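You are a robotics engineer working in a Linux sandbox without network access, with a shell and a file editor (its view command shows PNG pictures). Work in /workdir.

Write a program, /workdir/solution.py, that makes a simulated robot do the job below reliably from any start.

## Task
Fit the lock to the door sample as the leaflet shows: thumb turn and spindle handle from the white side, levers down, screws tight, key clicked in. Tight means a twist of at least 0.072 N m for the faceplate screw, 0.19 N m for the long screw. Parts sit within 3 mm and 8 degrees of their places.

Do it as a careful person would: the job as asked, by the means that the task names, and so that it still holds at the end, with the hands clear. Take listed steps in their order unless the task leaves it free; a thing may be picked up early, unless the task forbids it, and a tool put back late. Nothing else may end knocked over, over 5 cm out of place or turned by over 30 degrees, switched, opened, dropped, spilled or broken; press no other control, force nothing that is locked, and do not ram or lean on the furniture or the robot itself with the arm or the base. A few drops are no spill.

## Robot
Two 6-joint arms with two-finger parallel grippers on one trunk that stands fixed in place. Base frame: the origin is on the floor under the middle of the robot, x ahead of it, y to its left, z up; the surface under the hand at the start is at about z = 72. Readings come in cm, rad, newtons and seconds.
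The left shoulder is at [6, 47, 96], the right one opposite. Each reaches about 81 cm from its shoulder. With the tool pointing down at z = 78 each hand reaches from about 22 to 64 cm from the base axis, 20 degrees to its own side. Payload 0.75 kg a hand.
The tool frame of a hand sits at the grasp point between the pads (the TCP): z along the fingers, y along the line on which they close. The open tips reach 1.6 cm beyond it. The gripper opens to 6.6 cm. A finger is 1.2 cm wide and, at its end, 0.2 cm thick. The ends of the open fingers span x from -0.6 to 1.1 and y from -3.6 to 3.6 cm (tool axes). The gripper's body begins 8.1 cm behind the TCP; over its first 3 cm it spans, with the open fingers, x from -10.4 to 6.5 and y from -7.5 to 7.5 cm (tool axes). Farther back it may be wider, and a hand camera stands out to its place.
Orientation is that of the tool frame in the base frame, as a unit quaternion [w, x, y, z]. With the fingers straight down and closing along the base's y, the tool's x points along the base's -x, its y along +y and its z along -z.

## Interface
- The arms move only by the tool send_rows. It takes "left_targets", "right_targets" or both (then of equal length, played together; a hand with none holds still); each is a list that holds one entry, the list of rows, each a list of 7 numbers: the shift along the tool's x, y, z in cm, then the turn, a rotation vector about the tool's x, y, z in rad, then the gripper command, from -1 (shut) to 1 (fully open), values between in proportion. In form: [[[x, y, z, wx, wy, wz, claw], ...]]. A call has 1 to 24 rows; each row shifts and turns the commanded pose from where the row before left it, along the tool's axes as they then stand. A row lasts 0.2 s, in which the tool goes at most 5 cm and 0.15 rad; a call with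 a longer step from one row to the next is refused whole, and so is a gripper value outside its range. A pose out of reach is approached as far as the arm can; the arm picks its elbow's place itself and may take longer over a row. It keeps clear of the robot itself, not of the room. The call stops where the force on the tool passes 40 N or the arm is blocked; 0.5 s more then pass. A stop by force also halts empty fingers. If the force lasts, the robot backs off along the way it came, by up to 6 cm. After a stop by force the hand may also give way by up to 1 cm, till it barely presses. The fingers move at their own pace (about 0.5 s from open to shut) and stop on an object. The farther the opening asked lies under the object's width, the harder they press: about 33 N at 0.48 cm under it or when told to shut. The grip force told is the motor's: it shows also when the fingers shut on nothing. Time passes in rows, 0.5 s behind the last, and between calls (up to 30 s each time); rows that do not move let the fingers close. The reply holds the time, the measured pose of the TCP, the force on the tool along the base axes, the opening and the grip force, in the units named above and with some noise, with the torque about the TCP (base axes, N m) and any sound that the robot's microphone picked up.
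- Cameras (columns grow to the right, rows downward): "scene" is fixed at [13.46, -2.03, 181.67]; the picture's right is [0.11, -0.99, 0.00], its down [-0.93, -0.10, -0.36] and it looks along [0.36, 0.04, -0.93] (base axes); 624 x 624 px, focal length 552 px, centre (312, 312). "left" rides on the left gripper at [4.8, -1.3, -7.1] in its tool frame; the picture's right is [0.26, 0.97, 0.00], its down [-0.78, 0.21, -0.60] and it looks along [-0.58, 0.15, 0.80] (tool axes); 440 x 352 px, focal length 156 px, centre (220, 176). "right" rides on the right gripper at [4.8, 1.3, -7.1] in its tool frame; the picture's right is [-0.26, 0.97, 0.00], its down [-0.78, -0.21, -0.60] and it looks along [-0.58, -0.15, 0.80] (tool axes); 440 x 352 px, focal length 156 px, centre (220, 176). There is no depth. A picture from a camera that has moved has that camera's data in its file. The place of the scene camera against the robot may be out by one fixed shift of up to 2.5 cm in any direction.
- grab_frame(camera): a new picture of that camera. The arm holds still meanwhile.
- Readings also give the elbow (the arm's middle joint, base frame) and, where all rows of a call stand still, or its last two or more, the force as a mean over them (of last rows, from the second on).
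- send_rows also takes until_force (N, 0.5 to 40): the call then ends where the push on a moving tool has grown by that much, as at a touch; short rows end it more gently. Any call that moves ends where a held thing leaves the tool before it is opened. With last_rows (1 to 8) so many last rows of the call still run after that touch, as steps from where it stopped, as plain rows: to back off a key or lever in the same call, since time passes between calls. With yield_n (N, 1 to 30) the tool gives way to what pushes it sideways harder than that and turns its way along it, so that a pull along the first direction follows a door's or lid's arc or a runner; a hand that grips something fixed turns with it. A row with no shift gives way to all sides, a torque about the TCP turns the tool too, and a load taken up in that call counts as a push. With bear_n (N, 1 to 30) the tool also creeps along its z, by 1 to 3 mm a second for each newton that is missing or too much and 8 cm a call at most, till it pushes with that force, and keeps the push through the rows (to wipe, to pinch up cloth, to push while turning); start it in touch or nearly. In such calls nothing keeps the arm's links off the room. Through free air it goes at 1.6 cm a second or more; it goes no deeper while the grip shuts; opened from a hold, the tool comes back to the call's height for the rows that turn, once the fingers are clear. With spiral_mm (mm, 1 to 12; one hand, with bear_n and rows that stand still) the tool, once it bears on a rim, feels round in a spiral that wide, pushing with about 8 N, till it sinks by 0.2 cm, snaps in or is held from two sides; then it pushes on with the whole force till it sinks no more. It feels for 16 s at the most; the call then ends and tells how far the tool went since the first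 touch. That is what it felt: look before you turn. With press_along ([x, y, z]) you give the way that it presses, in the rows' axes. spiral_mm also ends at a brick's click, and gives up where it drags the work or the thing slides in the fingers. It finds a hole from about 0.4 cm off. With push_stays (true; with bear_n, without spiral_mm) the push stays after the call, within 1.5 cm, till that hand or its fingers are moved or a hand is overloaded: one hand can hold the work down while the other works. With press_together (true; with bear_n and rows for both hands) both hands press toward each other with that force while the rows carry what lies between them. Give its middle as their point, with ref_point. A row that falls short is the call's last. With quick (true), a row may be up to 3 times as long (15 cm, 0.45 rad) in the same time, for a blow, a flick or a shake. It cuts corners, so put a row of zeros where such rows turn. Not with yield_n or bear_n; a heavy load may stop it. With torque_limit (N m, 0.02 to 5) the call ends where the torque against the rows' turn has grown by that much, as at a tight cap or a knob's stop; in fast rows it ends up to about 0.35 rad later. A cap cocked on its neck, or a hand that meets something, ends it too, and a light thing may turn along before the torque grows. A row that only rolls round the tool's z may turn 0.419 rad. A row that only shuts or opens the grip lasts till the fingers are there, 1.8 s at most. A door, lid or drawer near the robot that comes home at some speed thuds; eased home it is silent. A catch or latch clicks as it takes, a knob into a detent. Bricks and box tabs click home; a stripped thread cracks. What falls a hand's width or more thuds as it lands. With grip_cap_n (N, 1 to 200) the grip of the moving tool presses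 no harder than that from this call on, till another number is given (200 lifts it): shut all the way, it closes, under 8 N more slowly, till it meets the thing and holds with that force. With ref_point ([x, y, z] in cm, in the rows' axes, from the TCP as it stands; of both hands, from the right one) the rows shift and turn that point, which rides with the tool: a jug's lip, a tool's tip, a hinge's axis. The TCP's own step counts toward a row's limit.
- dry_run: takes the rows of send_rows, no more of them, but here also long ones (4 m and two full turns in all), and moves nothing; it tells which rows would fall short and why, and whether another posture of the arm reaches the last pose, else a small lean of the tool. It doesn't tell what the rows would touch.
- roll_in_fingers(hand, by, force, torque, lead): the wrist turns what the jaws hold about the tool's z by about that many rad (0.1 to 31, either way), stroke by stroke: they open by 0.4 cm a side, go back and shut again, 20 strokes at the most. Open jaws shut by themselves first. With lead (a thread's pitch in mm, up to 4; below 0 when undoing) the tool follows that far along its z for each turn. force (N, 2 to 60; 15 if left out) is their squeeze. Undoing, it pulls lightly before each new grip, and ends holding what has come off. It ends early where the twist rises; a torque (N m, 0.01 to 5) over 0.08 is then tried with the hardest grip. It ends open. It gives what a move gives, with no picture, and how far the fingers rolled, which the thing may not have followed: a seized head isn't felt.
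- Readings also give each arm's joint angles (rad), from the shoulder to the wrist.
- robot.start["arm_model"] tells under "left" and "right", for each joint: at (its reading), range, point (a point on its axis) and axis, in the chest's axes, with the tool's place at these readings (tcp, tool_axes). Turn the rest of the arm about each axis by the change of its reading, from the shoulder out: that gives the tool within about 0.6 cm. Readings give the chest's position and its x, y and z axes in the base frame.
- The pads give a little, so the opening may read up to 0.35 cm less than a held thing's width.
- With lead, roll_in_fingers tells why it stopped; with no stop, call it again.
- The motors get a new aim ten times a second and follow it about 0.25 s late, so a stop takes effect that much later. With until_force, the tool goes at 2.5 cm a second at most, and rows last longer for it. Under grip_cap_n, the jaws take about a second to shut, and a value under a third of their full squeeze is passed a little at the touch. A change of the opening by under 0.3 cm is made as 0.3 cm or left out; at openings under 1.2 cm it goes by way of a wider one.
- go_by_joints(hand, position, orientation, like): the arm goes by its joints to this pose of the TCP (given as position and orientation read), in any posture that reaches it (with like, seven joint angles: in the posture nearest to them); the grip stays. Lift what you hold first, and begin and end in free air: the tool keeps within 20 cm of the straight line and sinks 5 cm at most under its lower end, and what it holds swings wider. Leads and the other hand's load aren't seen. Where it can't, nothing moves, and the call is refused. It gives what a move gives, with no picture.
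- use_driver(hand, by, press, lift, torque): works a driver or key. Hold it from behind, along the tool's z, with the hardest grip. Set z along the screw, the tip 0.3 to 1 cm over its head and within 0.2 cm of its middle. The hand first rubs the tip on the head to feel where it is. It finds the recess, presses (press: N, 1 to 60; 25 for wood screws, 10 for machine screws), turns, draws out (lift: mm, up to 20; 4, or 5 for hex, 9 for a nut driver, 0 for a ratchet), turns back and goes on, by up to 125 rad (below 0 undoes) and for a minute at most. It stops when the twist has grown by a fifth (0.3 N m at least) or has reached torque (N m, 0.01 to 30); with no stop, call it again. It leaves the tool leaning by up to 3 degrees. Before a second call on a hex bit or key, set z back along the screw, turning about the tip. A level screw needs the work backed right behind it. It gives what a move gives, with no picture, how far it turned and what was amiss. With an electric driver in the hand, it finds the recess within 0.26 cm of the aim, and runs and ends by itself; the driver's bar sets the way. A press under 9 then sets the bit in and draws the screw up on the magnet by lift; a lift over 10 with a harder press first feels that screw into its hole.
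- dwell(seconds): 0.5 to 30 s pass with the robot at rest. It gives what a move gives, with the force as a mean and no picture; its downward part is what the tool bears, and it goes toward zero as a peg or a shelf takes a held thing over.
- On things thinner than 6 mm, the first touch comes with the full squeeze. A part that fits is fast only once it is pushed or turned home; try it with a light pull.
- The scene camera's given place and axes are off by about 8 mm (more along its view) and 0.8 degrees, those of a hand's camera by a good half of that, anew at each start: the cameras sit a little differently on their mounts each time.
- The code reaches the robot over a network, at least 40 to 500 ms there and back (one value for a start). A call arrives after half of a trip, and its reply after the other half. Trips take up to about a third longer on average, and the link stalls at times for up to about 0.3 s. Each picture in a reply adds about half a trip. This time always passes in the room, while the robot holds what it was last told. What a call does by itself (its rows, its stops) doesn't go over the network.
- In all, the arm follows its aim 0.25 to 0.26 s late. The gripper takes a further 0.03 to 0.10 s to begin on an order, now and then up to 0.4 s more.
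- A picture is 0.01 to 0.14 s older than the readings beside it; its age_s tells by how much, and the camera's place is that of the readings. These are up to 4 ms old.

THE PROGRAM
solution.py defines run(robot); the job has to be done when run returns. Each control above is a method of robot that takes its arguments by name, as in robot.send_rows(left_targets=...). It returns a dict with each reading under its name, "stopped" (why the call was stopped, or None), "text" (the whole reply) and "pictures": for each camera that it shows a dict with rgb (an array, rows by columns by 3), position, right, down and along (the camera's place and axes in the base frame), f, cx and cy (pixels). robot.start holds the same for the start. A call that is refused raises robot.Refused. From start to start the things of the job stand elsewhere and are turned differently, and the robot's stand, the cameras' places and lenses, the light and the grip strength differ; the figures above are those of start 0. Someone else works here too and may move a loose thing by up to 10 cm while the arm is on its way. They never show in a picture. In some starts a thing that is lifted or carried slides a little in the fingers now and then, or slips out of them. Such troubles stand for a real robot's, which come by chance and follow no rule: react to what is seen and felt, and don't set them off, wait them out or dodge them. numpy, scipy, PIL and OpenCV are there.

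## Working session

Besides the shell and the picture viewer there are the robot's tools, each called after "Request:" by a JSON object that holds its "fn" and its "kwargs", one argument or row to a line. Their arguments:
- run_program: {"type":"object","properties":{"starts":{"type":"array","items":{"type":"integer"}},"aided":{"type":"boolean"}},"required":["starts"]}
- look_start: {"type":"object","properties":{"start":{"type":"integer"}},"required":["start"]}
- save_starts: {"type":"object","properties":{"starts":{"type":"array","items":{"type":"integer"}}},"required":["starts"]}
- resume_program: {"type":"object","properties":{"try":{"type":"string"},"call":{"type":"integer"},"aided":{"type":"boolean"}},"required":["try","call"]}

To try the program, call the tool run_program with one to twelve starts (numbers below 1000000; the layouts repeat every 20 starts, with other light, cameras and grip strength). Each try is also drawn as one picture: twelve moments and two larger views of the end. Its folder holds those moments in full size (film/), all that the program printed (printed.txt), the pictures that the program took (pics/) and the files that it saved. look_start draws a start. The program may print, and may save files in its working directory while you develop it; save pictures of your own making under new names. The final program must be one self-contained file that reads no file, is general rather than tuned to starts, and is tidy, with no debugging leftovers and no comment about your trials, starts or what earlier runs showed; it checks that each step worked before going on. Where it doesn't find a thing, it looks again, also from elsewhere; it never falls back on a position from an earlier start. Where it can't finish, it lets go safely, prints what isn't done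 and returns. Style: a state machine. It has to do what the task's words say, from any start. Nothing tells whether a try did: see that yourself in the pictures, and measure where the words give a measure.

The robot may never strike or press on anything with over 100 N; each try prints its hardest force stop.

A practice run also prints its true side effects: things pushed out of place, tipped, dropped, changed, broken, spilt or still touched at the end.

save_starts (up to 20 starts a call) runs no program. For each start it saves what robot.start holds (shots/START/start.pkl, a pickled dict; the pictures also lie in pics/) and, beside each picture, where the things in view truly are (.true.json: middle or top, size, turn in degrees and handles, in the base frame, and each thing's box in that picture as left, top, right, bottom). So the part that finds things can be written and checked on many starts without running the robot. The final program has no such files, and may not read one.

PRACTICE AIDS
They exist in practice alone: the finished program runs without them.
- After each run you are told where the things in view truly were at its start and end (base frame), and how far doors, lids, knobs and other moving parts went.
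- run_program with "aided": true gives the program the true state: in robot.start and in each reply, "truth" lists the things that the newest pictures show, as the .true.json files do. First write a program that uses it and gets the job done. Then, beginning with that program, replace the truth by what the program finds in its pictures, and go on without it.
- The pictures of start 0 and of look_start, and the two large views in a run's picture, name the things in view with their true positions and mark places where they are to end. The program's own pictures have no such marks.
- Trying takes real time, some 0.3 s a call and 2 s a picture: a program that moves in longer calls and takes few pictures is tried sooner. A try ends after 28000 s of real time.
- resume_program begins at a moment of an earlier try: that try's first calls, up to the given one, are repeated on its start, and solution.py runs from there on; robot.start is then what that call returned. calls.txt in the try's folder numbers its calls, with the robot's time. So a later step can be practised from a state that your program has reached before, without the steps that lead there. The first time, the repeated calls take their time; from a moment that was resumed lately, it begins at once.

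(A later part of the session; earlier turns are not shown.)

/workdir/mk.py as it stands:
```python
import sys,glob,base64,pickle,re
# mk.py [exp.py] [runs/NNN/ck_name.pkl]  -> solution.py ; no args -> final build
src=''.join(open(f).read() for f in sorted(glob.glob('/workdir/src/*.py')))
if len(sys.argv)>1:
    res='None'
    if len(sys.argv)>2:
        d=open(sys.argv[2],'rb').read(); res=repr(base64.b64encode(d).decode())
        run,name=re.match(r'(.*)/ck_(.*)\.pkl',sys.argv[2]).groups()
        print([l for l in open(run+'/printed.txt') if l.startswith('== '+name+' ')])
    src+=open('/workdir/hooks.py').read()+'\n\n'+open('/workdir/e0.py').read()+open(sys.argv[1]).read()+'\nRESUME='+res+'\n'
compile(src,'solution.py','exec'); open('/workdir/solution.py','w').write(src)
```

```bash
cd /workdir && wc -l src/*.py e*.py hooks.py mk.py && cat src/10_geometry.py src/20_shape.py src/30_models.py
```

```text
   92 src/10_geometry.py
  146 src/20_shape.py
  155 src/30_models.py
  206 src/40_vision.py
  117 src/50_scene.py
   76 src/55_kinematics.py
  350 src/58_arm.py
   89 src/70_job.py
   40 e0.py
   27 e1.py
   27 e2.py
  100 hooks.py
   11 mk.py
 1436 total
import cv2
import numpy as np
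from scipy.sparse.csgraph import dijkstra
from scipy.spatial.distance import cdist
from scipy.spatial.transform import Rotation

# ----------------------------------------------------------------------------
# Geometry. Lengths are in cm, poses are 4 x 4 matrices.
# ----------------------------------------------------------------------------

X, Y, Z = np.eye(3)
DEG = np.pi / 180
BENCH = 72.0


def unit(v):
    v = np.asarray(v, float)
    return v / np.maximum(np.linalg.norm(v, axis=-1, keepdims=True), 1e-9)


def turn(vector):
    """The rotation matrix of a rotation vector."""
    return cv2.Rodrigues(np.array(vector, float))[0]


def turn_vector(matrix):
    return Rotation.from_matrix(matrix).as_rotvec()


def pose(position=(0, 0, 0), rotation=None):
    result = np.eye(4)
    result[:3, 3] = position
    if rotation is not None:
        result[:3, :3] = rotation
    return result


def inverse(p):
    return pose(-p[:3, :3].T @ p[:3, 3], p[:3, :3].T)


def place(p, points):
    return np.asarray(points, float) @ p[:3, :3].T + p[:3, 3]


def axes(z, x):
    """The rotation whose z is along z and whose x is as near to x as that allows."""
    z = unit(z)
    x = unit(np.asarray(x, float) - z * np.dot(x, z))
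    return np.column_stack([x, np.cross(z, x), z])


def nudged(p, step):
    """The pose shifted by step[:3] and turned about its own origin by step[3:]."""
    return pose(p[:3, 3] + step[:3], turn(step[3:]) @ p[:3, :3])


def shifted(p, shift):
    return pose(p[:3, 3] + shift, p[:3, :3])


def difference(a, b):
    """The step that takes pose b to pose a."""
    return np.r_[a[:3, 3] - b[:3, 3], turn_vector(a[:3, :3] @ b[:3, :3].T)]


def between(a, b, share):
    return nudged(a, share * difference(b, a))


def heading(p):
    return np.arctan2(p[1, 0], p[0, 0])


def cross_matrix(v):
    return np.array([[0, -v[2], v[1]], [v[2], 0, -v[0]], [-v[1], v[0], 0]])


def carry(lever):
    """Maps a step at one point of a body to the step at the point `lever` away."""
    result = np.eye(6)
    result[:3, 3:] = -cross_matrix(lever)
    return result


def doubt(shift, angle, rotation=None, lever=(0, 0, 0)):
    """Covariance of a step: cm and degrees along given axes, at `lever` from the pivot."""
    basis = np.diag(np.r_[np.ones(3) * shift, np.ones(3) * angle * DEG] + 1e-5)
    if rotation is not None:
        basis = np.kron(np.eye(2), rotation) @ basis
    basis = carry(lever) @ basis
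    return basis @ basis.T


# ----------------------------------------------------------------------------
# Shapes: the edges that a camera sees of a thing, and the solids that hide them.
# ----------------------------------------------------------------------------

# What changes across an edge, from inside to outside, in (light, red - blue, red - green).
ANY, DARK, GREY, WARM, RED, BRIGHT = range(6)
CUES = np.array([[0, 0, 0], [1, 0, 0], [0, 1, 0], [0, -1, 0], [0, 0, -1], [-1, 0, 0]], np.float32)


class Shape:
    STEP = 0.2

    def __init__(self):
        self.marks = np.zeros((0, 18))   # point, tangent, two face normals, outward, cue, weight, length
        self.rods = np.zeros((0, 10))    # centre, tangent, radius, cue, weight, length
        self.solids = []                 # (pose, half sizes, is it round about its z)

    def mark(self, points, tangents, faces, outward, cue, weight, length):
        rows = np.zeros((len(points), 18))
        for i, part in enumerate((points, tangents, faces[0], faces[1], outward)):
            rows[:, 3 * i:3 * i + 3] = part
        rows[:, 15:] = cue, weight, length
        self.marks = np.vstack([self.marks, rows])

    def spaced(self, a, b):
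        a, b = np.array(a, float), np.array(b, float)
        length = np.linalg.norm(b - a)
        count = max(2, int(length / self.STEP + 0.3))
        return a + (np.arange(count)[:, None] + 0.5) / count * (b - a), unit(b - a), length / count

    def edge(self, a, b, face, other, cue=ANY, weight=1.0):
        """A straight edge between two faces."""
        points, tangent, length = self.spaced(a, b)
        self.mark(points, tangent, (face, other), unit(np.add(face, other)), cue, weight, length)

    def border(self, a, b, face, outward, cue=ANY, weight=1.0):
        """A straight border of a patch or hole that lies in a face."""
        points, tangent, length = self.spaced(a, b)
        self.mark(points, tangent, (face, face), outward, cue, weight, length)

    def outline(self, corners, face, cue=ANY, weight=1.0, closed=True):
        corners = np.array(corners, float)
        for a, b in list(zip(corners, np.roll(corners, -1, 0)))[:None if closed else -1]:
            outward = unit(np.cross(b - a, face))
            self.border(a, b, face, outward * np.sign(outward @ (a - corners.mean(0))), cue, weight)

    def ring(self, centre, face, radius, cue=DARK, weight=1.0, rim=False, arc=np.pi):
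        """A round hole in a face or, with rim, the rim of a round end; arc counts from x."""
        frame = axes(face, X if abs(face[0]) < 0.9 else Y)
        count = max(12, int(2 * arc * radius / self.STEP * 1.5))
        angles = ((np.arange(count) + 0.5) / count * 2 - 1) * arc
        outward = np.outer(np.cos(angles), frame[:, 0]) + np.outer(np.sin(angles), frame[:, 1])
        self.mark(np.add(centre, radius * outward), np.cross(face, outward),
                  (face, outward if rim else face), unit(outward + face) if rim else outward,
                  cue, weight, 2 * arc * radius / count)

    def box(self, low, high):
        low, high = np.minimum(low, high), np.maximum(low, high)
        self.solids.append((pose((low + high) / 2), (high - low) / 2, False))

    def block(self, low, high, cue=ANY, weight=1.0, without=(), rounding=0.0):
        """A box with its edges, but for those of the faces whose normals are in `without`."""
        low, high = np.minimum(low, high), np.maximum(low, high)
        self.box(low + 0.3 * rounding, high - 0.3 * rounding)
        low, high = low + rounding, high - rounding
        for along in range(3):
            i, j = (along + 1) % 3, (along + 2) % 3
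            for si, sj in ((-1, -1), (-1, 1), (1, -1), (1, 1)):
                faces = si * np.eye(3)[i], sj * np.eye(3)[j]
                if any(face @ normal > 0.5 for face in faces for normal in without):
                    continue
                a = np.where(faces[0] + faces[1] > 0, high, low)
                b = np.where(np.eye(3)[along] > 0, high, a)
                if rounding:
                    self.rod(a, b, rounding, cue, weight, solid=False)
                else:
                    self.edge(a, b, *faces, cue, weight)

    def rod(self, a, b, radius, cue=ANY, weight=1.0, solid=True):
        """A round bar, whose outline depends on where it is seen from."""
        points, tangent, length = self.spaced(a, b)
        rows = np.zeros((len(points), 10))
        rows[:, :3], rows[:, 3:6], rows[:, 6:] = points, tangent, (radius, cue, weight, length)
        self.rods = np.vstack([self.rods, rows])
        if solid:
            frame = axes(tangent, X if abs(tangent[0]) < 0.9 else Y)
            half = np.array([radius, radius, length * len(points) / 2])
            self.solids.append((pose(points.mean(0), frame), half, True))

    def joined(self, other, where):
        """This shape together with another that sits at a pose in it."""
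        result, marks, rods = Shape(), other.marks.copy(), other.rods.copy()
        for rows, vectors in ((marks, 5), (rods, 2)):
            for i in range(vectors):
                rows[:, 3 * i:3 * i + 3] = rows[:, 3 * i:3 * i + 3] @ where[:3, :3].T
            rows[:, :3] += where[:3, 3]
        result.marks, result.rods = np.vstack([self.marks, marks]), np.vstack([self.rods, rods])
        result.solids = self.solids + other.solids_at(where)
        return result

    def solids_at(self, where):
        return [(where @ frame, half, is_round) for frame, half, is_round in self.solids]

    def balls(self, where):
        """Small balls (x, y, z, radius) along the edges."""
        rows = np.vstack([np.column_stack([self.marks[:, :3], np.full(len(self.marks), 0.1)]), self.rods[:, [0, 1, 2, 6]]])
        rows = rows[np.unique(np.round(rows[:, :3] / 2.2), axis=0, return_index=True)[1]]
        return np.column_stack([place(where, rows[:, :3]), rows[:, 3]])

    def edges_from(self, eye):
        """Rows of point, tangent, outward, cue, weight, length; and which of them face the eye."""
        m, r = self.marks, self.rods
        view = unit(eye - m[:, :3])
        one, two = (view * m[:, 6:9]).sum(1), (view * m[:, 9:12]).sum(1)
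        flat = (m[:, 6:9] == m[:, 9:12]).all(1)
        crease = ~flat & (np.minimum(one, two) > 0.05)
        rows = [np.column_stack([m[:, :6], m[:, 12:15], np.where(crease, ANY, m[:, 15]),
                                 m[:, 16] * np.where(crease, 0.4, 1.0), m[:, 17]])]
        facing = [np.maximum(one, two) > np.where(flat, 0.2, 0.03)]
        across = eye - r[:, :3]
        across -= r[:, 3:6] * (across * r[:, 3:6]).sum(1, keepdims=True)
        lean = np.minimum(r[:, 6:7] / (np.linalg.norm(across, axis=1, keepdims=True) + 1e-9), 1.0)
        for side in (-1, 1):
            outward = lean * unit(across) + side * np.sqrt(1 - lean ** 2) * np.cross(r[:, 3:6], unit(across))
            rows.append(np.column_stack([r[:, :3] + r[:, 6:7] * outward, r[:, 3:6], outward, r[:, 7:]]))
            facing.append(lean[:, 0] < 0.8)
        return np.vstack(rows), np.concatenate(facing)


def hidden(eye, points, solids, inset=0.02):
    """Which of the points lie behind one of the solids."""
    result = np.zeros(len(points), bool)
    for frame, half, is_round in solids:
        half = half - inset
        start = (eye - frame[:3, 3]) @ frame[:3, :3]
        ray = (points - eye) @ frame[:3, :3] + 1e-12
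        first, last = (-half - start) / ray, (half - start) / ray
        enter, leave = np.minimum(first, last).max(1), np.maximum(first, last).min(1)
        if is_round:
            a, b = (ray[:, :2] ** 2).sum(1), ray[:, :2] @ start[:2]
            root = np.sqrt(np.maximum(b * b - a * (start[:2] @ start[:2] - half[0] ** 2), 0))
            enter, leave = np.maximum(enter, (-b - root) / a), np.minimum(leave, (root - b) / a)
        result |= np.maximum(enter, 0) < np.minimum(leave, 1)
    return result


# ----------------------------------------------------------------------------
# The things of the job.
# ----------------------------------------------------------------------------

DOOR_TOP, PLATE_FACE, HOLE_HEIGHT = 18.5, 2.92, 13.5
PILOT_X, LONG_SCREW_X, SPINDLE_X, CYLINDER_X = 10.1, -5.2, 3.5, -3.5
NECK, LEVER, TUBE, SPINDLE = 4.65, 10.85, 0.95, 7.6


def door_shape(lock_in=False):
    """Origin under the middle of the base; y to the white side, x to the spindle's end."""
    s, floor = Shape(), DOOR_TOP - 0.3
    s.block((-14.5, -8.5, 0), (14.5, 8.5, 1.9), DARK, 0.5, without=[-Z])
    s.block((-13.52, -1.97, 1.9), (13.52, 1.97, floor), without=[Z])
    if not lock_in:
        s.outline([(-11.62, -1.2, DOOR_TOP), (11.62, -1.2, DOOR_TOP),
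                   (11.62, 1.2, DOOR_TOP), (-11.62, 1.2, DOOR_TOP)], Z, ANY, 0.5)
        s.outline([(-7.66, -0.8, floor), (7.66, -0.8, floor), (7.66, 0.8, floor), (-7.66, 0.8, floor)], Z, DARK)
    for side in (-1, 1):
        face = side * PLATE_FACE
        s.edge((-13.52, side * 1.97, DOOR_TOP), (13.52, side * 1.97, DOOR_TOP), Z, side * Y)
        s.edge((side * 13.52, -1.97, DOOR_TOP), (side * 13.52, 1.97, DOOR_TOP), Z, side * X)
        s.box((-13.52, side * 1.2, floor), (13.52, side * 1.97, DOOR_TOP))
        s.box((side * 11.62, -1.97, floor), (side * 13.52, 1.97, DOOR_TOP))
        s.box((-8.5, side * 1.97, 11.5), (7.5, face, 15.5))
        s.outline([(-8.5, face, 11.5), (7.5, face, 11.5), (7.5, face, 15.5), (-8.5, face, 15.5)], side * Y)
        s.ring((SPINDLE_X, face, HOLE_HEIGHT), side * Y, 0.7, DARK, 2)
        s.ring((CYLINDER_X, face, HOLE_HEIGHT), side * Y, 0.93, DARK, 2, arc=2.4)
        s.outline([(-4.2, face, 12.91), (-6.08, face, 12.91), (-6.08, face, 14.09), (-4.2, face, 14.09)],
                  side * Y, DARK, 2, closed=False)
        if not lock_in:
            s.ring((side * PILOT_X, 0, floor), Z, 0.25, DARK, 2)
    return s


def lock_shape():
    """Origin in the middle of the faceplate's top; x to the latch."""
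    s = Shape()
    s.box((-11.5, -1.11, -0.3), (11.5, 1.11, 0))
    s.outline([(-11.5, -1.11, 0), (11.5, -1.11, 0), (11.5, 1.11, 0), (-11.5, 1.11, 0)], Z)
    s.ring((LONG_SCREW_X, 0, 0), Z, 0.28, DARK, 2)
    s.block((-2.15, -0.4, 0), (1.38, 0.4, 1.97), WARM, 2)
    s.border((4.3, -0.28, 1), (7.25, -0.28, 1), Z, -Y, WARM)
    s.border((4.3, 0.28, 0), (7.25, 0.28, 0), Z, Y, WARM)
    s.box((4.3, -0.28, 0), (7.25, 0, 0.8))
    for side, x in ((-1, 4.3), (1, 7.25)):
        s.ring((side * PILOT_X, 0, 0), Z, 0.3, ANY, 2)
        s.border((x, 0.28, 0), (x, -0.28, 1), unit(Y + Z), side * X, WARM)
    s.block((-7.5, -0.65, -7.4), (7.5, 0.65, -0.3), without=[Z])
    return s


def cylinder_shape():
    """Origin on the barrel's axis beside the screw hole; y to the thumb turn, x away from the tail."""
    s = Shape()
    s.STEP = 0.12
    s.rod((0, -3.1, 0), (0, 3.05, 0), 0.83, WARM)
    s.ring((0, -3.1, 0), -Y, 0.83, WARM, rim=True)
    s.block((-2.49, -2.75, -0.48), (-0.6, 3.05, 0.48), WARM, without=[X])
    s.box((-2.4, -3.1, -0.38), (0, 0, 0.38))
    s.ring((-1.74, 0, 0.48), Z, 0.38, DARK, 2)
    s.rod((0, 3.05, 0), (0, 3.72, 0), 1.22, GREY)
    s.ring((0, 3.05, 0), -Y, 1.22, GREY, rim=True)
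    s.ring((0, 3.72, 0), Y, 1.22, GREY, rim=True)
    s.block((-1.52, 3.72, -0.44), (1.52, 5.8, 0.44), GREY, rounding=0.2)
    return s


def key_shape():
    """Origin at the shoulder; y along the blade, z across its flat."""
    s = Shape()
    s.STEP = 0.1
    s.block((-1.25, -2.9, -0.38), (1.25, -0.27, 0.38), RED, rounding=0.2)
    s.block((-0.6, -0.27, -0.15), (0.6, 0, 0.15), GREY, 0.5, without=[-Y])
    s.block((-0.43, 0, -0.1), (0.43, 2.6, 0.1), GREY, without=[-Y])
    return s


def driver_shape():
    """Origin at the bit's tip; z up the body, x away from the end of the bar that stands out."""
    s = Shape()
    s.block((-2.1, -2.1, 11), (2.1, 2.1, 22), WARM, rounding=0.45)
    s.rod((0, 0, 8.6), (0, 0, 11), 1.3, DARK)
    s.ring((0, 0, 8.6), -Z, 1.3, DARK, rim=True)
    s.rod((0, 0, 0.5), (0, 0, 8.6), 0.3)
    for y in (-2.13, 2.13):
        s.outline([(-1.4, y, 11.5), (1.4, y, 11.5), (1.4, y, 19), (-1.4, y, 19)], np.sign(y) * Y, DARK)
    s.block((-3.3, -0.39, 9.8), (-1.3, 0.39, 10.6), RED, without=[X])
    return s


def screw_shape(length):
    """Origin on top of the head; z up."""
    s = Shape()
    s.STEP = 0.1
    s.ring((0, 0, 0), Z, 0.43, GREY, 3)
    s.rod((0, 0, -0.35), (0, 0, 0), 0.43)
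    s.rod((0, 0, 0.3 - length), (0, 0, -0.35), 0.24, GREY, 2)
    return s


def handle_shape(spindle):
    """Origin at the neck's free end; y along the neck to the bend, the lever along -z."""
    s = Shape()
    s.rod((0, 0, 0), (0, NECK - 1.5, 0), 0.8, GREY)
    s.rod((0, NECK, -1.5), (0, NECK, -LEVER), 0.8, GREY)
    s.ring((0, 0, 0), -Y, TUBE, GREY, 2, rim=True)
    s.ring((0, NECK, -LEVER), -Z, TUBE, GREY, 2, rim=True)
    s.box((-0.7, NECK - 1.5, -1.5), (0.7, NECK + 0.6, 0.6))
    if spindle:
        s.block((-0.35, -SPINDLE, -0.35), (0.35, 0, 0.35), GREY, without=[Y])
    return s


def block_shape(low, high, weight=0.3):
    s = Shape()
    s.block(low, high, ANY, weight, without=[-Z])
    return s


def finger_shape(opening):
    """The edges of the fingers that their own camera sees, in the tool's frame."""
    s = Shape()
    s.STEP = 0.1
    for side in (-1, 1):
        def inner(x, z):
            return np.array([x, side * (opening / 2 + 0.105 * (1.6 - z)), z])

        face = unit([0, -side, -0.105])
        s.border(inner(-0.1, 1.62), inner(0.81, 1.62), face, Z, DARK, 2)
        s.border(inner(-0.1, 1.62), inner(-2.56, -5), face, -X, DARK)
        s.border(inner(1.07, -4.27), inner(1.97, -5.22), face, -X, DARK)
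        s.border(inner(0.8, -5.51), inner(1.7, -5.51), face, Z, DARK)
        s.border(inner(0.92, -3.5), inner(1.07, -4.27), face, -X, DARK)
        s.border((0.81, side * (opening / 2 + 0.39), 1.62), (1.59, side * (opening / 2 + 1.91), -2.08), X, side * Y, DARK)
        for x in (-1.2, 0.02, 1.23):
            s.ring(inner(x, -6.14), face, 0.1, DARK, 0.5)
    return s


def finger_hull(opening, side):
    corners = np.array([(0.8, 0, 1.6), (-0.2, 0, 1.6), (0.8, 0.35, 1.6), (2.9, 0.7, -5), (2.9, 2.3, -5), (-2.6, 0.7, -5),
                        (2.5, 0.7, -6.5), (2.5, 2.3, -6.5), (-3, 0.7, -6.9), (-3, 2.3, -6.9)])
    return (corners + Y * opening / 2) * [1, side, 1]


def hand_balls(opening):
    """Balls (x, y, z, radius) that fill out the gripper, in the tool's frame."""
    finger = [(0.35, 0.2, 1.1, 0.55), (0.25, 0.5, 0, 0.85), (0.1, 0.9, -1.6, 1.35), (0, 1.3, -3.6, 2.0), (0, 1.7, -6, 2.4)]
    balls = [(x, side * (opening / 2 + y), z, r) for x, y, z, r in finger for side in (-1, 1)]
    balls += [(x, y, -9.7, 1.9) for x in (-2.2, 0, 2.2) for y in (-6, -3, 0, 3, 6)]
    balls += [(5, y, -8.3, 1.8) for y in (-1.2, 1.2)] + [(-8.2, y, -10.3, 2.6) for y in (-1.2, 1.2)]
    return np.array(balls + [(-4, 0, -13, 2.5), (0, 0, -14, 3.5), (0, 0, -19, 4)])
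```

```bash
cd /workdir && cat src/55_kinematics.py src/58_arm.py
```

```text
# ----------------------------------------------------------------------------
# Kinematics of one arm, for whole arrays of postures at once.
# ----------------------------------------------------------------------------

UPPER_ARM, FOREARM, HAND = np.array([6.0, 0.0, 30.0]), 30.0, 19.98
TOOL_AXES = np.array([[0, 0, 1.0], [0, 1, 0], [-1, 0, 0]])
LOWEST = np.array([-2.9, -1.6, 0.36, -2.95, -1.74, -2.95])
HIGHEST = np.array([2.9, 1.15, 2.75, 2.95, 1.9, 2.95])


def spin(axis, angles):
    """Rotations about one of the three axes."""
    result = np.zeros(np.shape(angles) + (3, 3))
    i, j = (axis + 1) % 3, (axis + 2) % 3
    result[..., axis, axis] = 1
    result[..., i, i] = result[..., j, j] = np.cos(angles)
    result[..., j, i] = np.sin(angles)
    result[..., i, j] = -result[..., j, i]
    return result


def chain(sense, joints):
    """Tool pose against the shoulder, and each joint's axis and pivot. The left arm's sense is -1."""
    waist, shoulder, elbow, roll, pitch, twist = np.moveaxis(np.asarray(joints, float), -1, 0)
    base = spin(2, sense * waist)
    upper = base @ spin(1, shoulder)
    fore = upper @ spin(1, elbow - np.pi / 2) @ spin(0, sense * roll)
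    hand = fore @ spin(1, pitch) @ spin(0, sense * twist)
    bend = upper @ UPPER_ARM
    wrist = bend + FOREARM * fore[..., 0]
    tool = np.zeros(base.shape[:-2] + (4, 4))
    tool[..., :3, :3], tool[..., :3, 3], tool[..., 3, 3] = hand @ TOOL_AXES, wrist + HAND * hand[..., 0], 1
    pivots = np.stack([0 * bend, 0 * bend, bend, wrist, wrist, wrist], -2)
    return tool, np.stack([sense * base[..., 2], base[..., 1], base[..., 1],
                           sense * fore[..., 0], fore[..., 1], sense * hand[..., 0]], -2), pivots


def jacobian(sense, joints):
    tool, directions, pivots = chain(sense, joints)
    return np.vstack([np.cross(directions, tool[:3, 3] - pivots).T, directions.T])


def postures(sense, tool):
    """The two sets of joint angles, wrist bent either way, for tool poses; NaN where out of reach."""
    x, y, z = np.moveaxis(tool[..., :3, 3] - HAND * tool[..., :3, 2], -1, 0)
    upper, lean = np.linalg.norm(UPPER_ARM), np.arctan2(UPPER_ARM[0], UPPER_ARM[2])
    cosine = (x * x + y * y + z * z - upper ** 2 - FOREARM ** 2) / (2 * upper * FOREARM)
    bend = np.arccos(np.where(np.abs(cosine) <= 1, cosine, np.nan))
    rise = np.arctan2(z, np.hypot(x, y)) + np.arctan2(FOREARM * np.sin(bend), upper + FOREARM * np.cos(bend))
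    waist, shoulder, elbow = np.arctan2(y, x), np.pi / 2 - lean - rise, bend + lean
    wrist = np.swapaxes(spin(2, waist) @ spin(1, shoulder + elbow - np.pi / 2), -1, -2) @ tool[..., :3, :3] @ TOOL_AXES.T
    return np.array([np.stack([sense * waist, shoulder, elbow,
                               sense * np.arctan2(way * wrist[..., 1, 0], -way * wrist[..., 2, 0]),
                               way * np.arccos(np.clip(wrist[..., 0, 0], -1, 1)),
                               sense * np.arctan2(way * wrist[..., 0, 1], way * wrist[..., 0, 2])], -1)
                     for way in (1, -1)])


def leeway(joints):
    """How far the joints are from their nearest limit; below zero beyond it or out of reach."""
    return np.nan_to_num(np.minimum(joints - LOWEST, HIGHEST - joints).min(-1), nan=-1.0)


def gaps(centres, radii, solids):
    """The least gap between sets of balls and the solids."""
    if not solids:
        return np.full(centres.shape[:-2], np.inf)
    frames = np.array([solid[0] for solid in solids], np.float32)
    halves = np.array([solid[1] for solid in solids], np.float32)
    local = centres.astype(np.float32) @ np.concatenate(frames[:, :3, :3], 1)
    local = local.reshape(centres.shape[:-1] + (-1, 3)) - np.einsum("si,sij->sj", frames[:, :3, 3], frames[:, :3, :3])
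    beyond = np.abs(local) - halves
    distance = np.sqrt((np.maximum(beyond, 0) ** 2).sum(-1)) + np.minimum(beyond.max(-1), 0)
    return (distance.min(-1) - radii).min(-1)


# ----------------------------------------------------------------------------
# One arm: its calibration, its ways through free air and its closed-loop moves.
# ----------------------------------------------------------------------------

class Trouble(Exception):
    """A step did not go as planned."""


class Links(Frame):
    """The chain from shoulder to tool; its error is each joint's offset from its reading."""

    def __init__(self, scene, base, sense):
        super().__init__(scene, base, np.eye(4), np.eye(6) * (1.8 * DEG) ** 2)
        self.sense, self.readings, self.offsets = sense, np.zeros(6), np.zeros(6)

    def own_effect(self):
        return jacobian(self.sense, self.readings + self.offsets)

    def correct(self, step):
        self.offsets = self.offsets + step
        self.local = chain(self.sense, self.readings + self.offsets)[0]


class Friction:
    """Learns by how much each joint's aim must lead it: sag + way * drag."""
    SCATTER = np.array([1.3, 1.5, 1.5, 5, 3, 5]) * 1e-3
    SAG_DOUBT, DRAG_DOUBT = np.array([1, 6, 6, 8, 6, 5]) * 1e-3, np.array([0.6, 3, 2, 2, 1.5, 1.5]) * 1e-3

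    def __init__(self):
        self.sag = np.array([0, -13, -6, 0, 0, 0]) * 1e-3
        self.drag = np.array([2, 12, 7.5, 4, 4, 3]) * 1e-3
        self.covariance = np.zeros((6, 2, 2))
        self.forget(1.0)

    def forget(self, share):
        self.covariance *= 1 - share
        self.covariance[:, 0, 0] += share * self.SAG_DOUBT ** 2
        self.covariance[:, 1, 1] += share * self.DRAG_DOUBT ** 2

    def lead(self, ways):
        return self.sag + ways * self.drag

    def learn(self, lags, moved, ways):
        """A joint that moved shows its lead; one that was to move and stuck needs more."""
        stuck = np.abs(moved) < 6e-4
        ways = np.where(stuck | (np.abs(moved) > 0.02), ways, np.sign(moved))
        surprise = lags + stuck * ways * self.SCATTER - self.lead(ways)
        told = (ways != 0) & (~stuck | (surprise * ways > 0))
        pattern = np.column_stack([np.ones(6), ways]) * told[:, None]
        cross = np.einsum("jab,jb->ja", self.covariance, pattern)
        gain = cross / ((cross * pattern).sum(1) + self.SCATTER ** 2)[:, None]
        self.sag = self.sag + gain[:, 0] * surprise
        self.drag = np.clip(self.drag + gain[:, 1] * surprise, 5e-4, 0.025)
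        self.covariance -= gain[:, :, None] * cross[:, None]


class Arm:
    STIFFNESS = np.array([43, 265, 227, 30, 100, 10.0])    # N m / rad
    LEVERS = np.array([60, 55, 40, 14, 22, 10.0])          # about how far the hand goes per rad
    SLACK = doubt(0.07, 0.15, lever=(0, 0, 10))            # what the calibration cannot explain
    SUBSETS = [np.flatnonzero(mask >> np.arange(6) & 1) for mask in range(64)]
    FIXTURES = [(pose((-1, 0, 41)), np.array([18.5, 70, 41.5]), False)]

    def __init__(self, robot, scene, name):
        self.robot, self.scene, self.name = robot, scene, name
        self.sense = -1 if name == "left" else 1
        self.shoulder = pose((6, -47 * self.sense, 96))
        self.base = Frame(scene, None, self.shoulder, doubt(0.4, 0.5))
        self.links = Links(scene, self.base, self.sense)
        self.tool = Frame(scene, self.links, np.eye(4), self.SLACK)
        self.friction, self.claw, self.load = Friction(), 1.0, None
        self.read(robot.start)
        self.command, self.aim, self.target = self.measured, self.joints, self.joints
        self.ways = np.zeros(6)
        data = robot.start["pictures"][name]
        view = pose(data["position"], axes(data["along"], data["right"]))
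        self.camera = Frame(scene, self.tool, inverse(self.measured) @ view, doubt(0.4, 0.4))
        self.lens = data
        scene.arms.append(self)

    @property
    def other(self):
        return next(arm for arm in self.scene.arms if arm is not self)

    @property
    def joints(self):
        return self.links.readings

    # Readings

    def read(self, reply):
        w, x, y, z = reply[self.name + "_orientation"]
        self.measured = pose(reply[self.name + "_position"], Rotation.from_quat([x, y, z, w]).as_matrix())
        self.opening = reply[self.name + "_grip_width"]
        self.force = np.array(reply.get(self.name + "_mean force", reply[self.name + "_contact_force"]))
        self.torque = np.array(reply[self.name + "_ft_torque"])
        joints = np.delete(reply[self.name + "_joint angles"], 2)
        trust = np.repeat([0.12, 0.7], 3)
        miss = trust * difference(self.measured, self.shoulder @ chain(self.sense, joints)[0])
        effect = trust[:, None] * jacobian(self.sense, joints)
        joints = joints + np.linalg.solve(effect.T @ effect + np.eye(6), effect.T @ miss)
        way = np.abs(joints - self.joints).sum()
        self.links.readings = joints
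        self.links.correct(0)
        if way > 0.004:
            self.fade(np.exp(-way / 0.8))
            self.friction.forget(min(0.03 + way, 1.0))

    def fade(self, kept):
        """What was learnt of the slack holds only near the posture where it was seen."""
        slot, covariance = self.tool.slot, self.scene.covariance
        covariance[slot] *= kept
        covariance[:, slot] *= kept
        covariance[slot, slot] += (1 - kept ** 2) * self.SLACK
        self.tool.local = between(np.eye(4), self.tool.local, kept)

    def call(self, method, **arguments):
        reply = method(**arguments)
        for arm in self.scene.arms:
            arm.read(reply)
        return reply

    def look(self):
        return self.masked(self.robot.grab_frame(camera=self.name)["pictures"][self.name])

    def masked(self, data):
        picture = Picture(data, self.camera.pose)
        for side in (-1, 1):
            picture.cover(place(self.tool.pose, finger_hull(self.opening, side)), 2)
        return picture

    # Postures

    def solve(self, tools):
        """Both sets of joint readings at which the tool truly has these poses."""
        return postures(self.sense, inverse(self.base.pose) @ tools @ inverse(self.tool.local)) - self.links.offsets

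    def nearest(self, tool, joints):
        options = self.solve(tool)
        options[:, 3::2] = (options[:, 3::2] - joints[3::2] + np.pi) % (2 * np.pi) + joints[3::2] - np.pi
        return options[np.argmin(np.nan_to_num(np.abs(options - joints).sum(1)))]

    def balls(self, joints, opening=None, laden=True):
        """Centres and radii of balls that fill out the arm and its load."""
        tool, _, pivots = chain(self.sense, joints + self.links.offsets)
        balls = hand_balls(self.opening if opening is None else opening)
        if laden and self.load is not None:
            balls = np.vstack([balls, self.load.shape.balls(self.load.local)])
        hand = balls[:, :3] @ np.swapaxes(tool[..., :3, :3], -1, -2) + tool[..., None, :3, 3]
        shares = np.linspace(0, 1, 6)[:, None]
        forearm = pivots[..., 2:3, :] * (1 - shares) + pivots[..., 3:4, :] * shares
        return place(self.base.pose, np.concatenate([hand, forearm], -2)), np.r_[balls[:, 3], np.full(6, 4.0)]

    def solids(self):
        centres, radii = self.balls(self.joints, laden=False)
        return [(pose(centre, self.tool.pose[:3, :3]), np.full(3, 0.75 * radius), False)
                for centre, radius in zip(centres, radii)]

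    def clearance(self, joints, without=(), opening=None, laden=True, alone=False):
        """The least gap that the arm leaves in each posture to the bench, the things and the other arm."""
        centres, radii = self.balls(joints, opening, laden)
        gap = np.minimum(gaps(centres, radii, self.scene.solids([self.load, *without]) + self.FIXTURES),
                         (centres[..., 2] - radii).min(-1) - BENCH)
        if alone:
            return gap
        others, their_radii = self.other.balls(self.other.joints, laden=False)
        apart = (cdist(centres.reshape(-1, 3), others) - their_radii).min(1).reshape(centres.shape[:-1])
        return np.minimum(gap, (apart - radii).min(-1) - 0.5)

    def route(self, goal, margin=2.5, tilt=180):
        """Postures that lead to a goal through free air, with the load tilted by no more than asked."""
        start, rng = self.joints, np.random.default_rng(0)
        ends = np.array([start, goal])
        allowed = np.minimum(self.clearance(ends) - 0.3, margin)
        up = chain(self.sense, start)[0][2, :3]

        def clear(joints):
            away = np.abs((joints[:, None] - ends) * self.LEVERS).sum(2)
            upright = chain(self.sense, joints)[0][:, 2, :3] @ up >= np.cos(tilt * DEG) - 1e-9
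            return upright & (self.clearance(joints) > np.minimum((allowed + 0.08 * away).min(1), margin))

        def free(a, b):
            return clear(np.linspace(a, b, int(np.abs((b - a) * self.LEVERS).sum() / 2.5) + 3)).all()

        if free(start, goal):
            return [goal]
        samples = start + np.clip(rng.uniform(-0.3, 1.3, (500, 1)), 0, 1) * (goal - start)
        samples += rng.uniform(0, 1, (500, 1)) * (rng.normal(size=(500, 6)) * [0.3, 0.3, 0.4, 0.4, 0.4, 0.4]
                                                  + [0, -0.6, 0.1, 0, 0.2, 0])
        samples = samples[leeway(samples) > 0]
        nodes = np.vstack([ends, samples[clear(samples)][:120]])
        lengths, checked = cdist(nodes * self.LEVERS, nodes * self.LEVERS) ** 1.2 + 8, set()
        for _ in range(600):
            distances, before = dijkstra(lengths, indices=0, return_predecessors=True)
            if np.isinf(distances[1]):
                break
            path = [1]
            while path[0]:
                path.insert(0, before[path[0]])
            for a, b in zip(path, path[1:]):
                if (a, b) not in checked and not free(nodes[a], nodes[b]):
                    lengths[a, b] = lengths[b, a] = 0
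                    break
                checked.add((a, b))
            else:
                return list(nodes[path[1:]])
        raise Trouble(f"the {self.name} arm finds no free way")

    def vantage(self, points, direction, distance, margin=2.5):
        """A posture from which the camera sees the points from about that direction and distance."""
        rng, count, middle = np.random.default_rng(0), 3000, np.mean(points, 0)
        picture = self.masked(self.lens)
        wander = np.linspace(0, 1, count)[:, None]
        views = unit(unit(direction) + 0.45 * wander * rng.normal(size=(count, 3)))
        ranges = distance * (1 + 0.5 * wander ** 2 * rng.uniform(size=(count, 1)))
        sides = unit(np.cross(views, rng.normal(size=(count, 3))))
        cameras = np.tile(np.eye(4), (count, 1, 1))
        aside = spin(1, rng.normal(size=count) * 0.2) @ spin(0, rng.uniform(-0.65, -0.2, count))
        cameras[:, :3, :3] = np.stack([sides, np.cross(views, sides), views], 2) @ aside
        cameras[:, :3, 3] = middle - views * ranges
        local = (points - cameras[:, None, :3, 3]) @ cameras[:, :3, :3]
        pixels = picture.centre + picture.f * local[..., :2] / np.maximum(local[..., 2:], 0.1)
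        shown = np.mean([picture.shows(pixels + [0, shift], 15) for shift in (0, 15)], (0, 2))
        joints = self.solve(cameras @ inverse(self.camera.local))
        cost = (8 * (1 - shown) + 3 * np.linalg.norm(views - unit(direction), axis=1) + 2 * ranges[:, 0] / distance
                + 0.008 * np.abs((joints - self.joints) * self.LEVERS).sum(-1) + 0.15 * np.abs(joints[..., 3]))
        cost[(leeway(joints) < 0.03) | (np.abs(joints[..., 4]) < 0.2)] = np.inf
        order = np.argsort(cost.ravel())[:min(np.isfinite(cost).sum(), 600)]
        order = order[self.clearance(joints.reshape(-1, 6)[order]) > margin][:25]
        if not len(order):
            raise Trouble(f"the {self.name} arm finds no place to look from")
        solids = self.other.solids()
        veiled = [hidden(cameras[i % count, :3, 3], points, solids).mean() for i in order]
        return joints.reshape(-1, 6)[order[np.argmin(cost.ravel()[order] + 8 * np.array(veiled))]]

    # Moves

    def rows_to(self, aims, pace):
        rows = []
        for aim in aims:
            step = aim - self.aim
            corners = chain(self.sense, self.aim + np.linspace(0, 1, 5)[:, None] * step)[0]
            motion = np.array([difference(b, a) for a, b in zip(corners, corners[1:])])
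            count = int(max(4 * np.linalg.norm(motion[:, :3], axis=1).max() / pace,
                            4 * np.linalg.norm(motion[:, 3:], axis=1).max() / (0.03 * pace),
                            np.abs(step).max() / (0.035 * pace))) + 1
            for tool in self.shoulder @ chain(self.sense, np.linspace(self.aim, aim, count + 1)[1:])[0]:
                change = inverse(self.command) @ tool
                shift, twist = change[:3, 3].round(2), turn_vector(change[:3, :3]).round(4)
                self.command = self.command @ pose(shift, turn(twist))
                rows.append([*shift.tolist(), *twist.tolist(), self.claw])
            self.aim = aim
        return rows

    def send(self, rows, **options):
        for first in range(0, len(rows), 24):
            reply = self.call(self.robot.send_rows, **{self.name + "_targets": [rows[first:first + 24]]}, **options)
            if reply["stopped"] or "out of reach" in reply["text"]:
                self.rest()
                raise Trouble(reply["stopped"] or f"the {self.name} arm fell short")
        return reply

    def rest(self):
        """Sets the aim to where the arm is; so it is known again after a move that was cut short."""
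        self.aim, self.target, self.ways = self.joints + self.friction.sag, self.joints, np.zeros(6)
        self.command = self.shoulder @ chain(self.sense, self.aim)[0]
        x, y, z, w = Rotation.from_matrix(self.command[:3, :3]).as_quat().tolist()
        self.call(self.robot.go_by_joints, hand=self.name, position=self.command[:3, 3].tolist(),
                  orientation=[w, x, y, z], like=np.insert(self.aim, 2, 0).tolist())

    def follow(self, targets, pace=4.0, torques=0.0, free=True):
        """Leads the joints through these readings; torques are what they are to exert besides."""
        before, aims = self.joints, []
        for target in targets:
            step = target - self.target
            self.ways = np.where(np.abs(step) > 0.004 * np.abs(step).max(), np.sign(step), self.ways)
            self.target = target
            aims.append(target + self.friction.lead(self.ways) + torques / self.STIFFNESS)
        self.send(self.rows_to(aims, pace))
        if free:
            self.friction.learn(self.aim - self.joints, self.joints - before, self.ways)

    def travel(self, goal, pace=4.0, **limits):
        self.follow(self.route(goal, **limits), pace)

    def track(self, tools):
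        """The joint readings along tool poses, going on from the last target."""
        targets = [self.target]
        for tool in tools:
            targets.append(self.nearest(tool, targets[-1]))
            if leeway(targets[-1]) < -0.04:
                raise Trouble(f"the {self.name} arm cannot reach that far")
        return targets[1:]

    def line(self, goal, pace=1.5, free=True):
        """Moves the tool straight to a pose."""
        start, self.target = self.tool.pose, self.joints
        step = difference(goal, start)
        count = int(max(np.linalg.norm(step[:3]), 25 * np.linalg.norm(step[3:])) / pace) + 1
        self.follow(self.track([between(start, goal, (i + 1) / count) for i in range(count)]), free=free)

    def settle(self, goal, tolerance, tries=10, free=True):
        """Brings the tool to a pose within a covariance, each time by the joints that spoil the least."""
        weight = np.linalg.cholesky(np.linalg.inv(tolerance)).T
        for _ in range(tries):
            miss = weight @ difference(goal, self.tool.pose)
            if np.linalg.norm(miss) < 1:
                return True
            effect = weight @ self.tool.effect()[:, self.links.slot]
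            noise = ((effect * 0.7 * Friction.SCATTER) ** 2).sum(0)
            options = []
            for subset in self.SUBSETS[1:]:
                part, step = effect[:, subset], np.zeros(6)
                step[subset] = np.linalg.solve(part.T @ part + 200 * np.eye(len(subset)), part.T @ miss)
                options.append((((miss - effect @ step) ** 2).sum() + noise[subset].sum(), step))
            step = min(options, key=lambda option: option[0])[1]
            self.target, self.ways = self.joints, np.zeros(6)
            self.follow([self.joints + step], free=free)
        return np.linalg.norm(weight @ difference(goal, self.tool.pose)) < 1

    def lean(self, goal, force, ahead=False):
        """Aims the tool at a pose and adds what it takes to push with a force there."""
        if not ahead:
            self.target = self.joints
        self.follow(self.track([goal]), torques=force @ self.tool.effect()[:3, self.links.slot] / 100, free=False)

    def haul(self, goal, limit, stride=0.8, force=0.0):
        """Moves the tool straight to a pose against a load, by a force up to a limit; returns the way left."""
        way = unit(goal[:3, 3] - self.tool.pose[:3, 3])
        force = force * way
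        for _ in range(70):
            left = way @ difference(goal, self.tool.pose)[:3]
            if left < 0.15 or force @ way > limit:
                break
            stop = shifted(goal, -way * max(left - stride, 0))
            self.lean(stop, force)
            miss = difference(stop, self.tool.pose)[:3]
            force = force + 1.5 * miss + 1.5 * way * np.clip(miss @ way / min(left, stride), -1, 1)
        return left

    def relax(self):
        self.target, self.ways = self.joints, np.zeros(6)
        self.follow([self.joints], pace=1.5, free=False)

    def grip(self, opening, **options):
        self.claw = float(np.clip(opening / 3.3 - 1, -1, 1))
        self.send([[0, 0, 0, 0, 0, 0, self.claw]] * 2, **options)
        return self.opening
```

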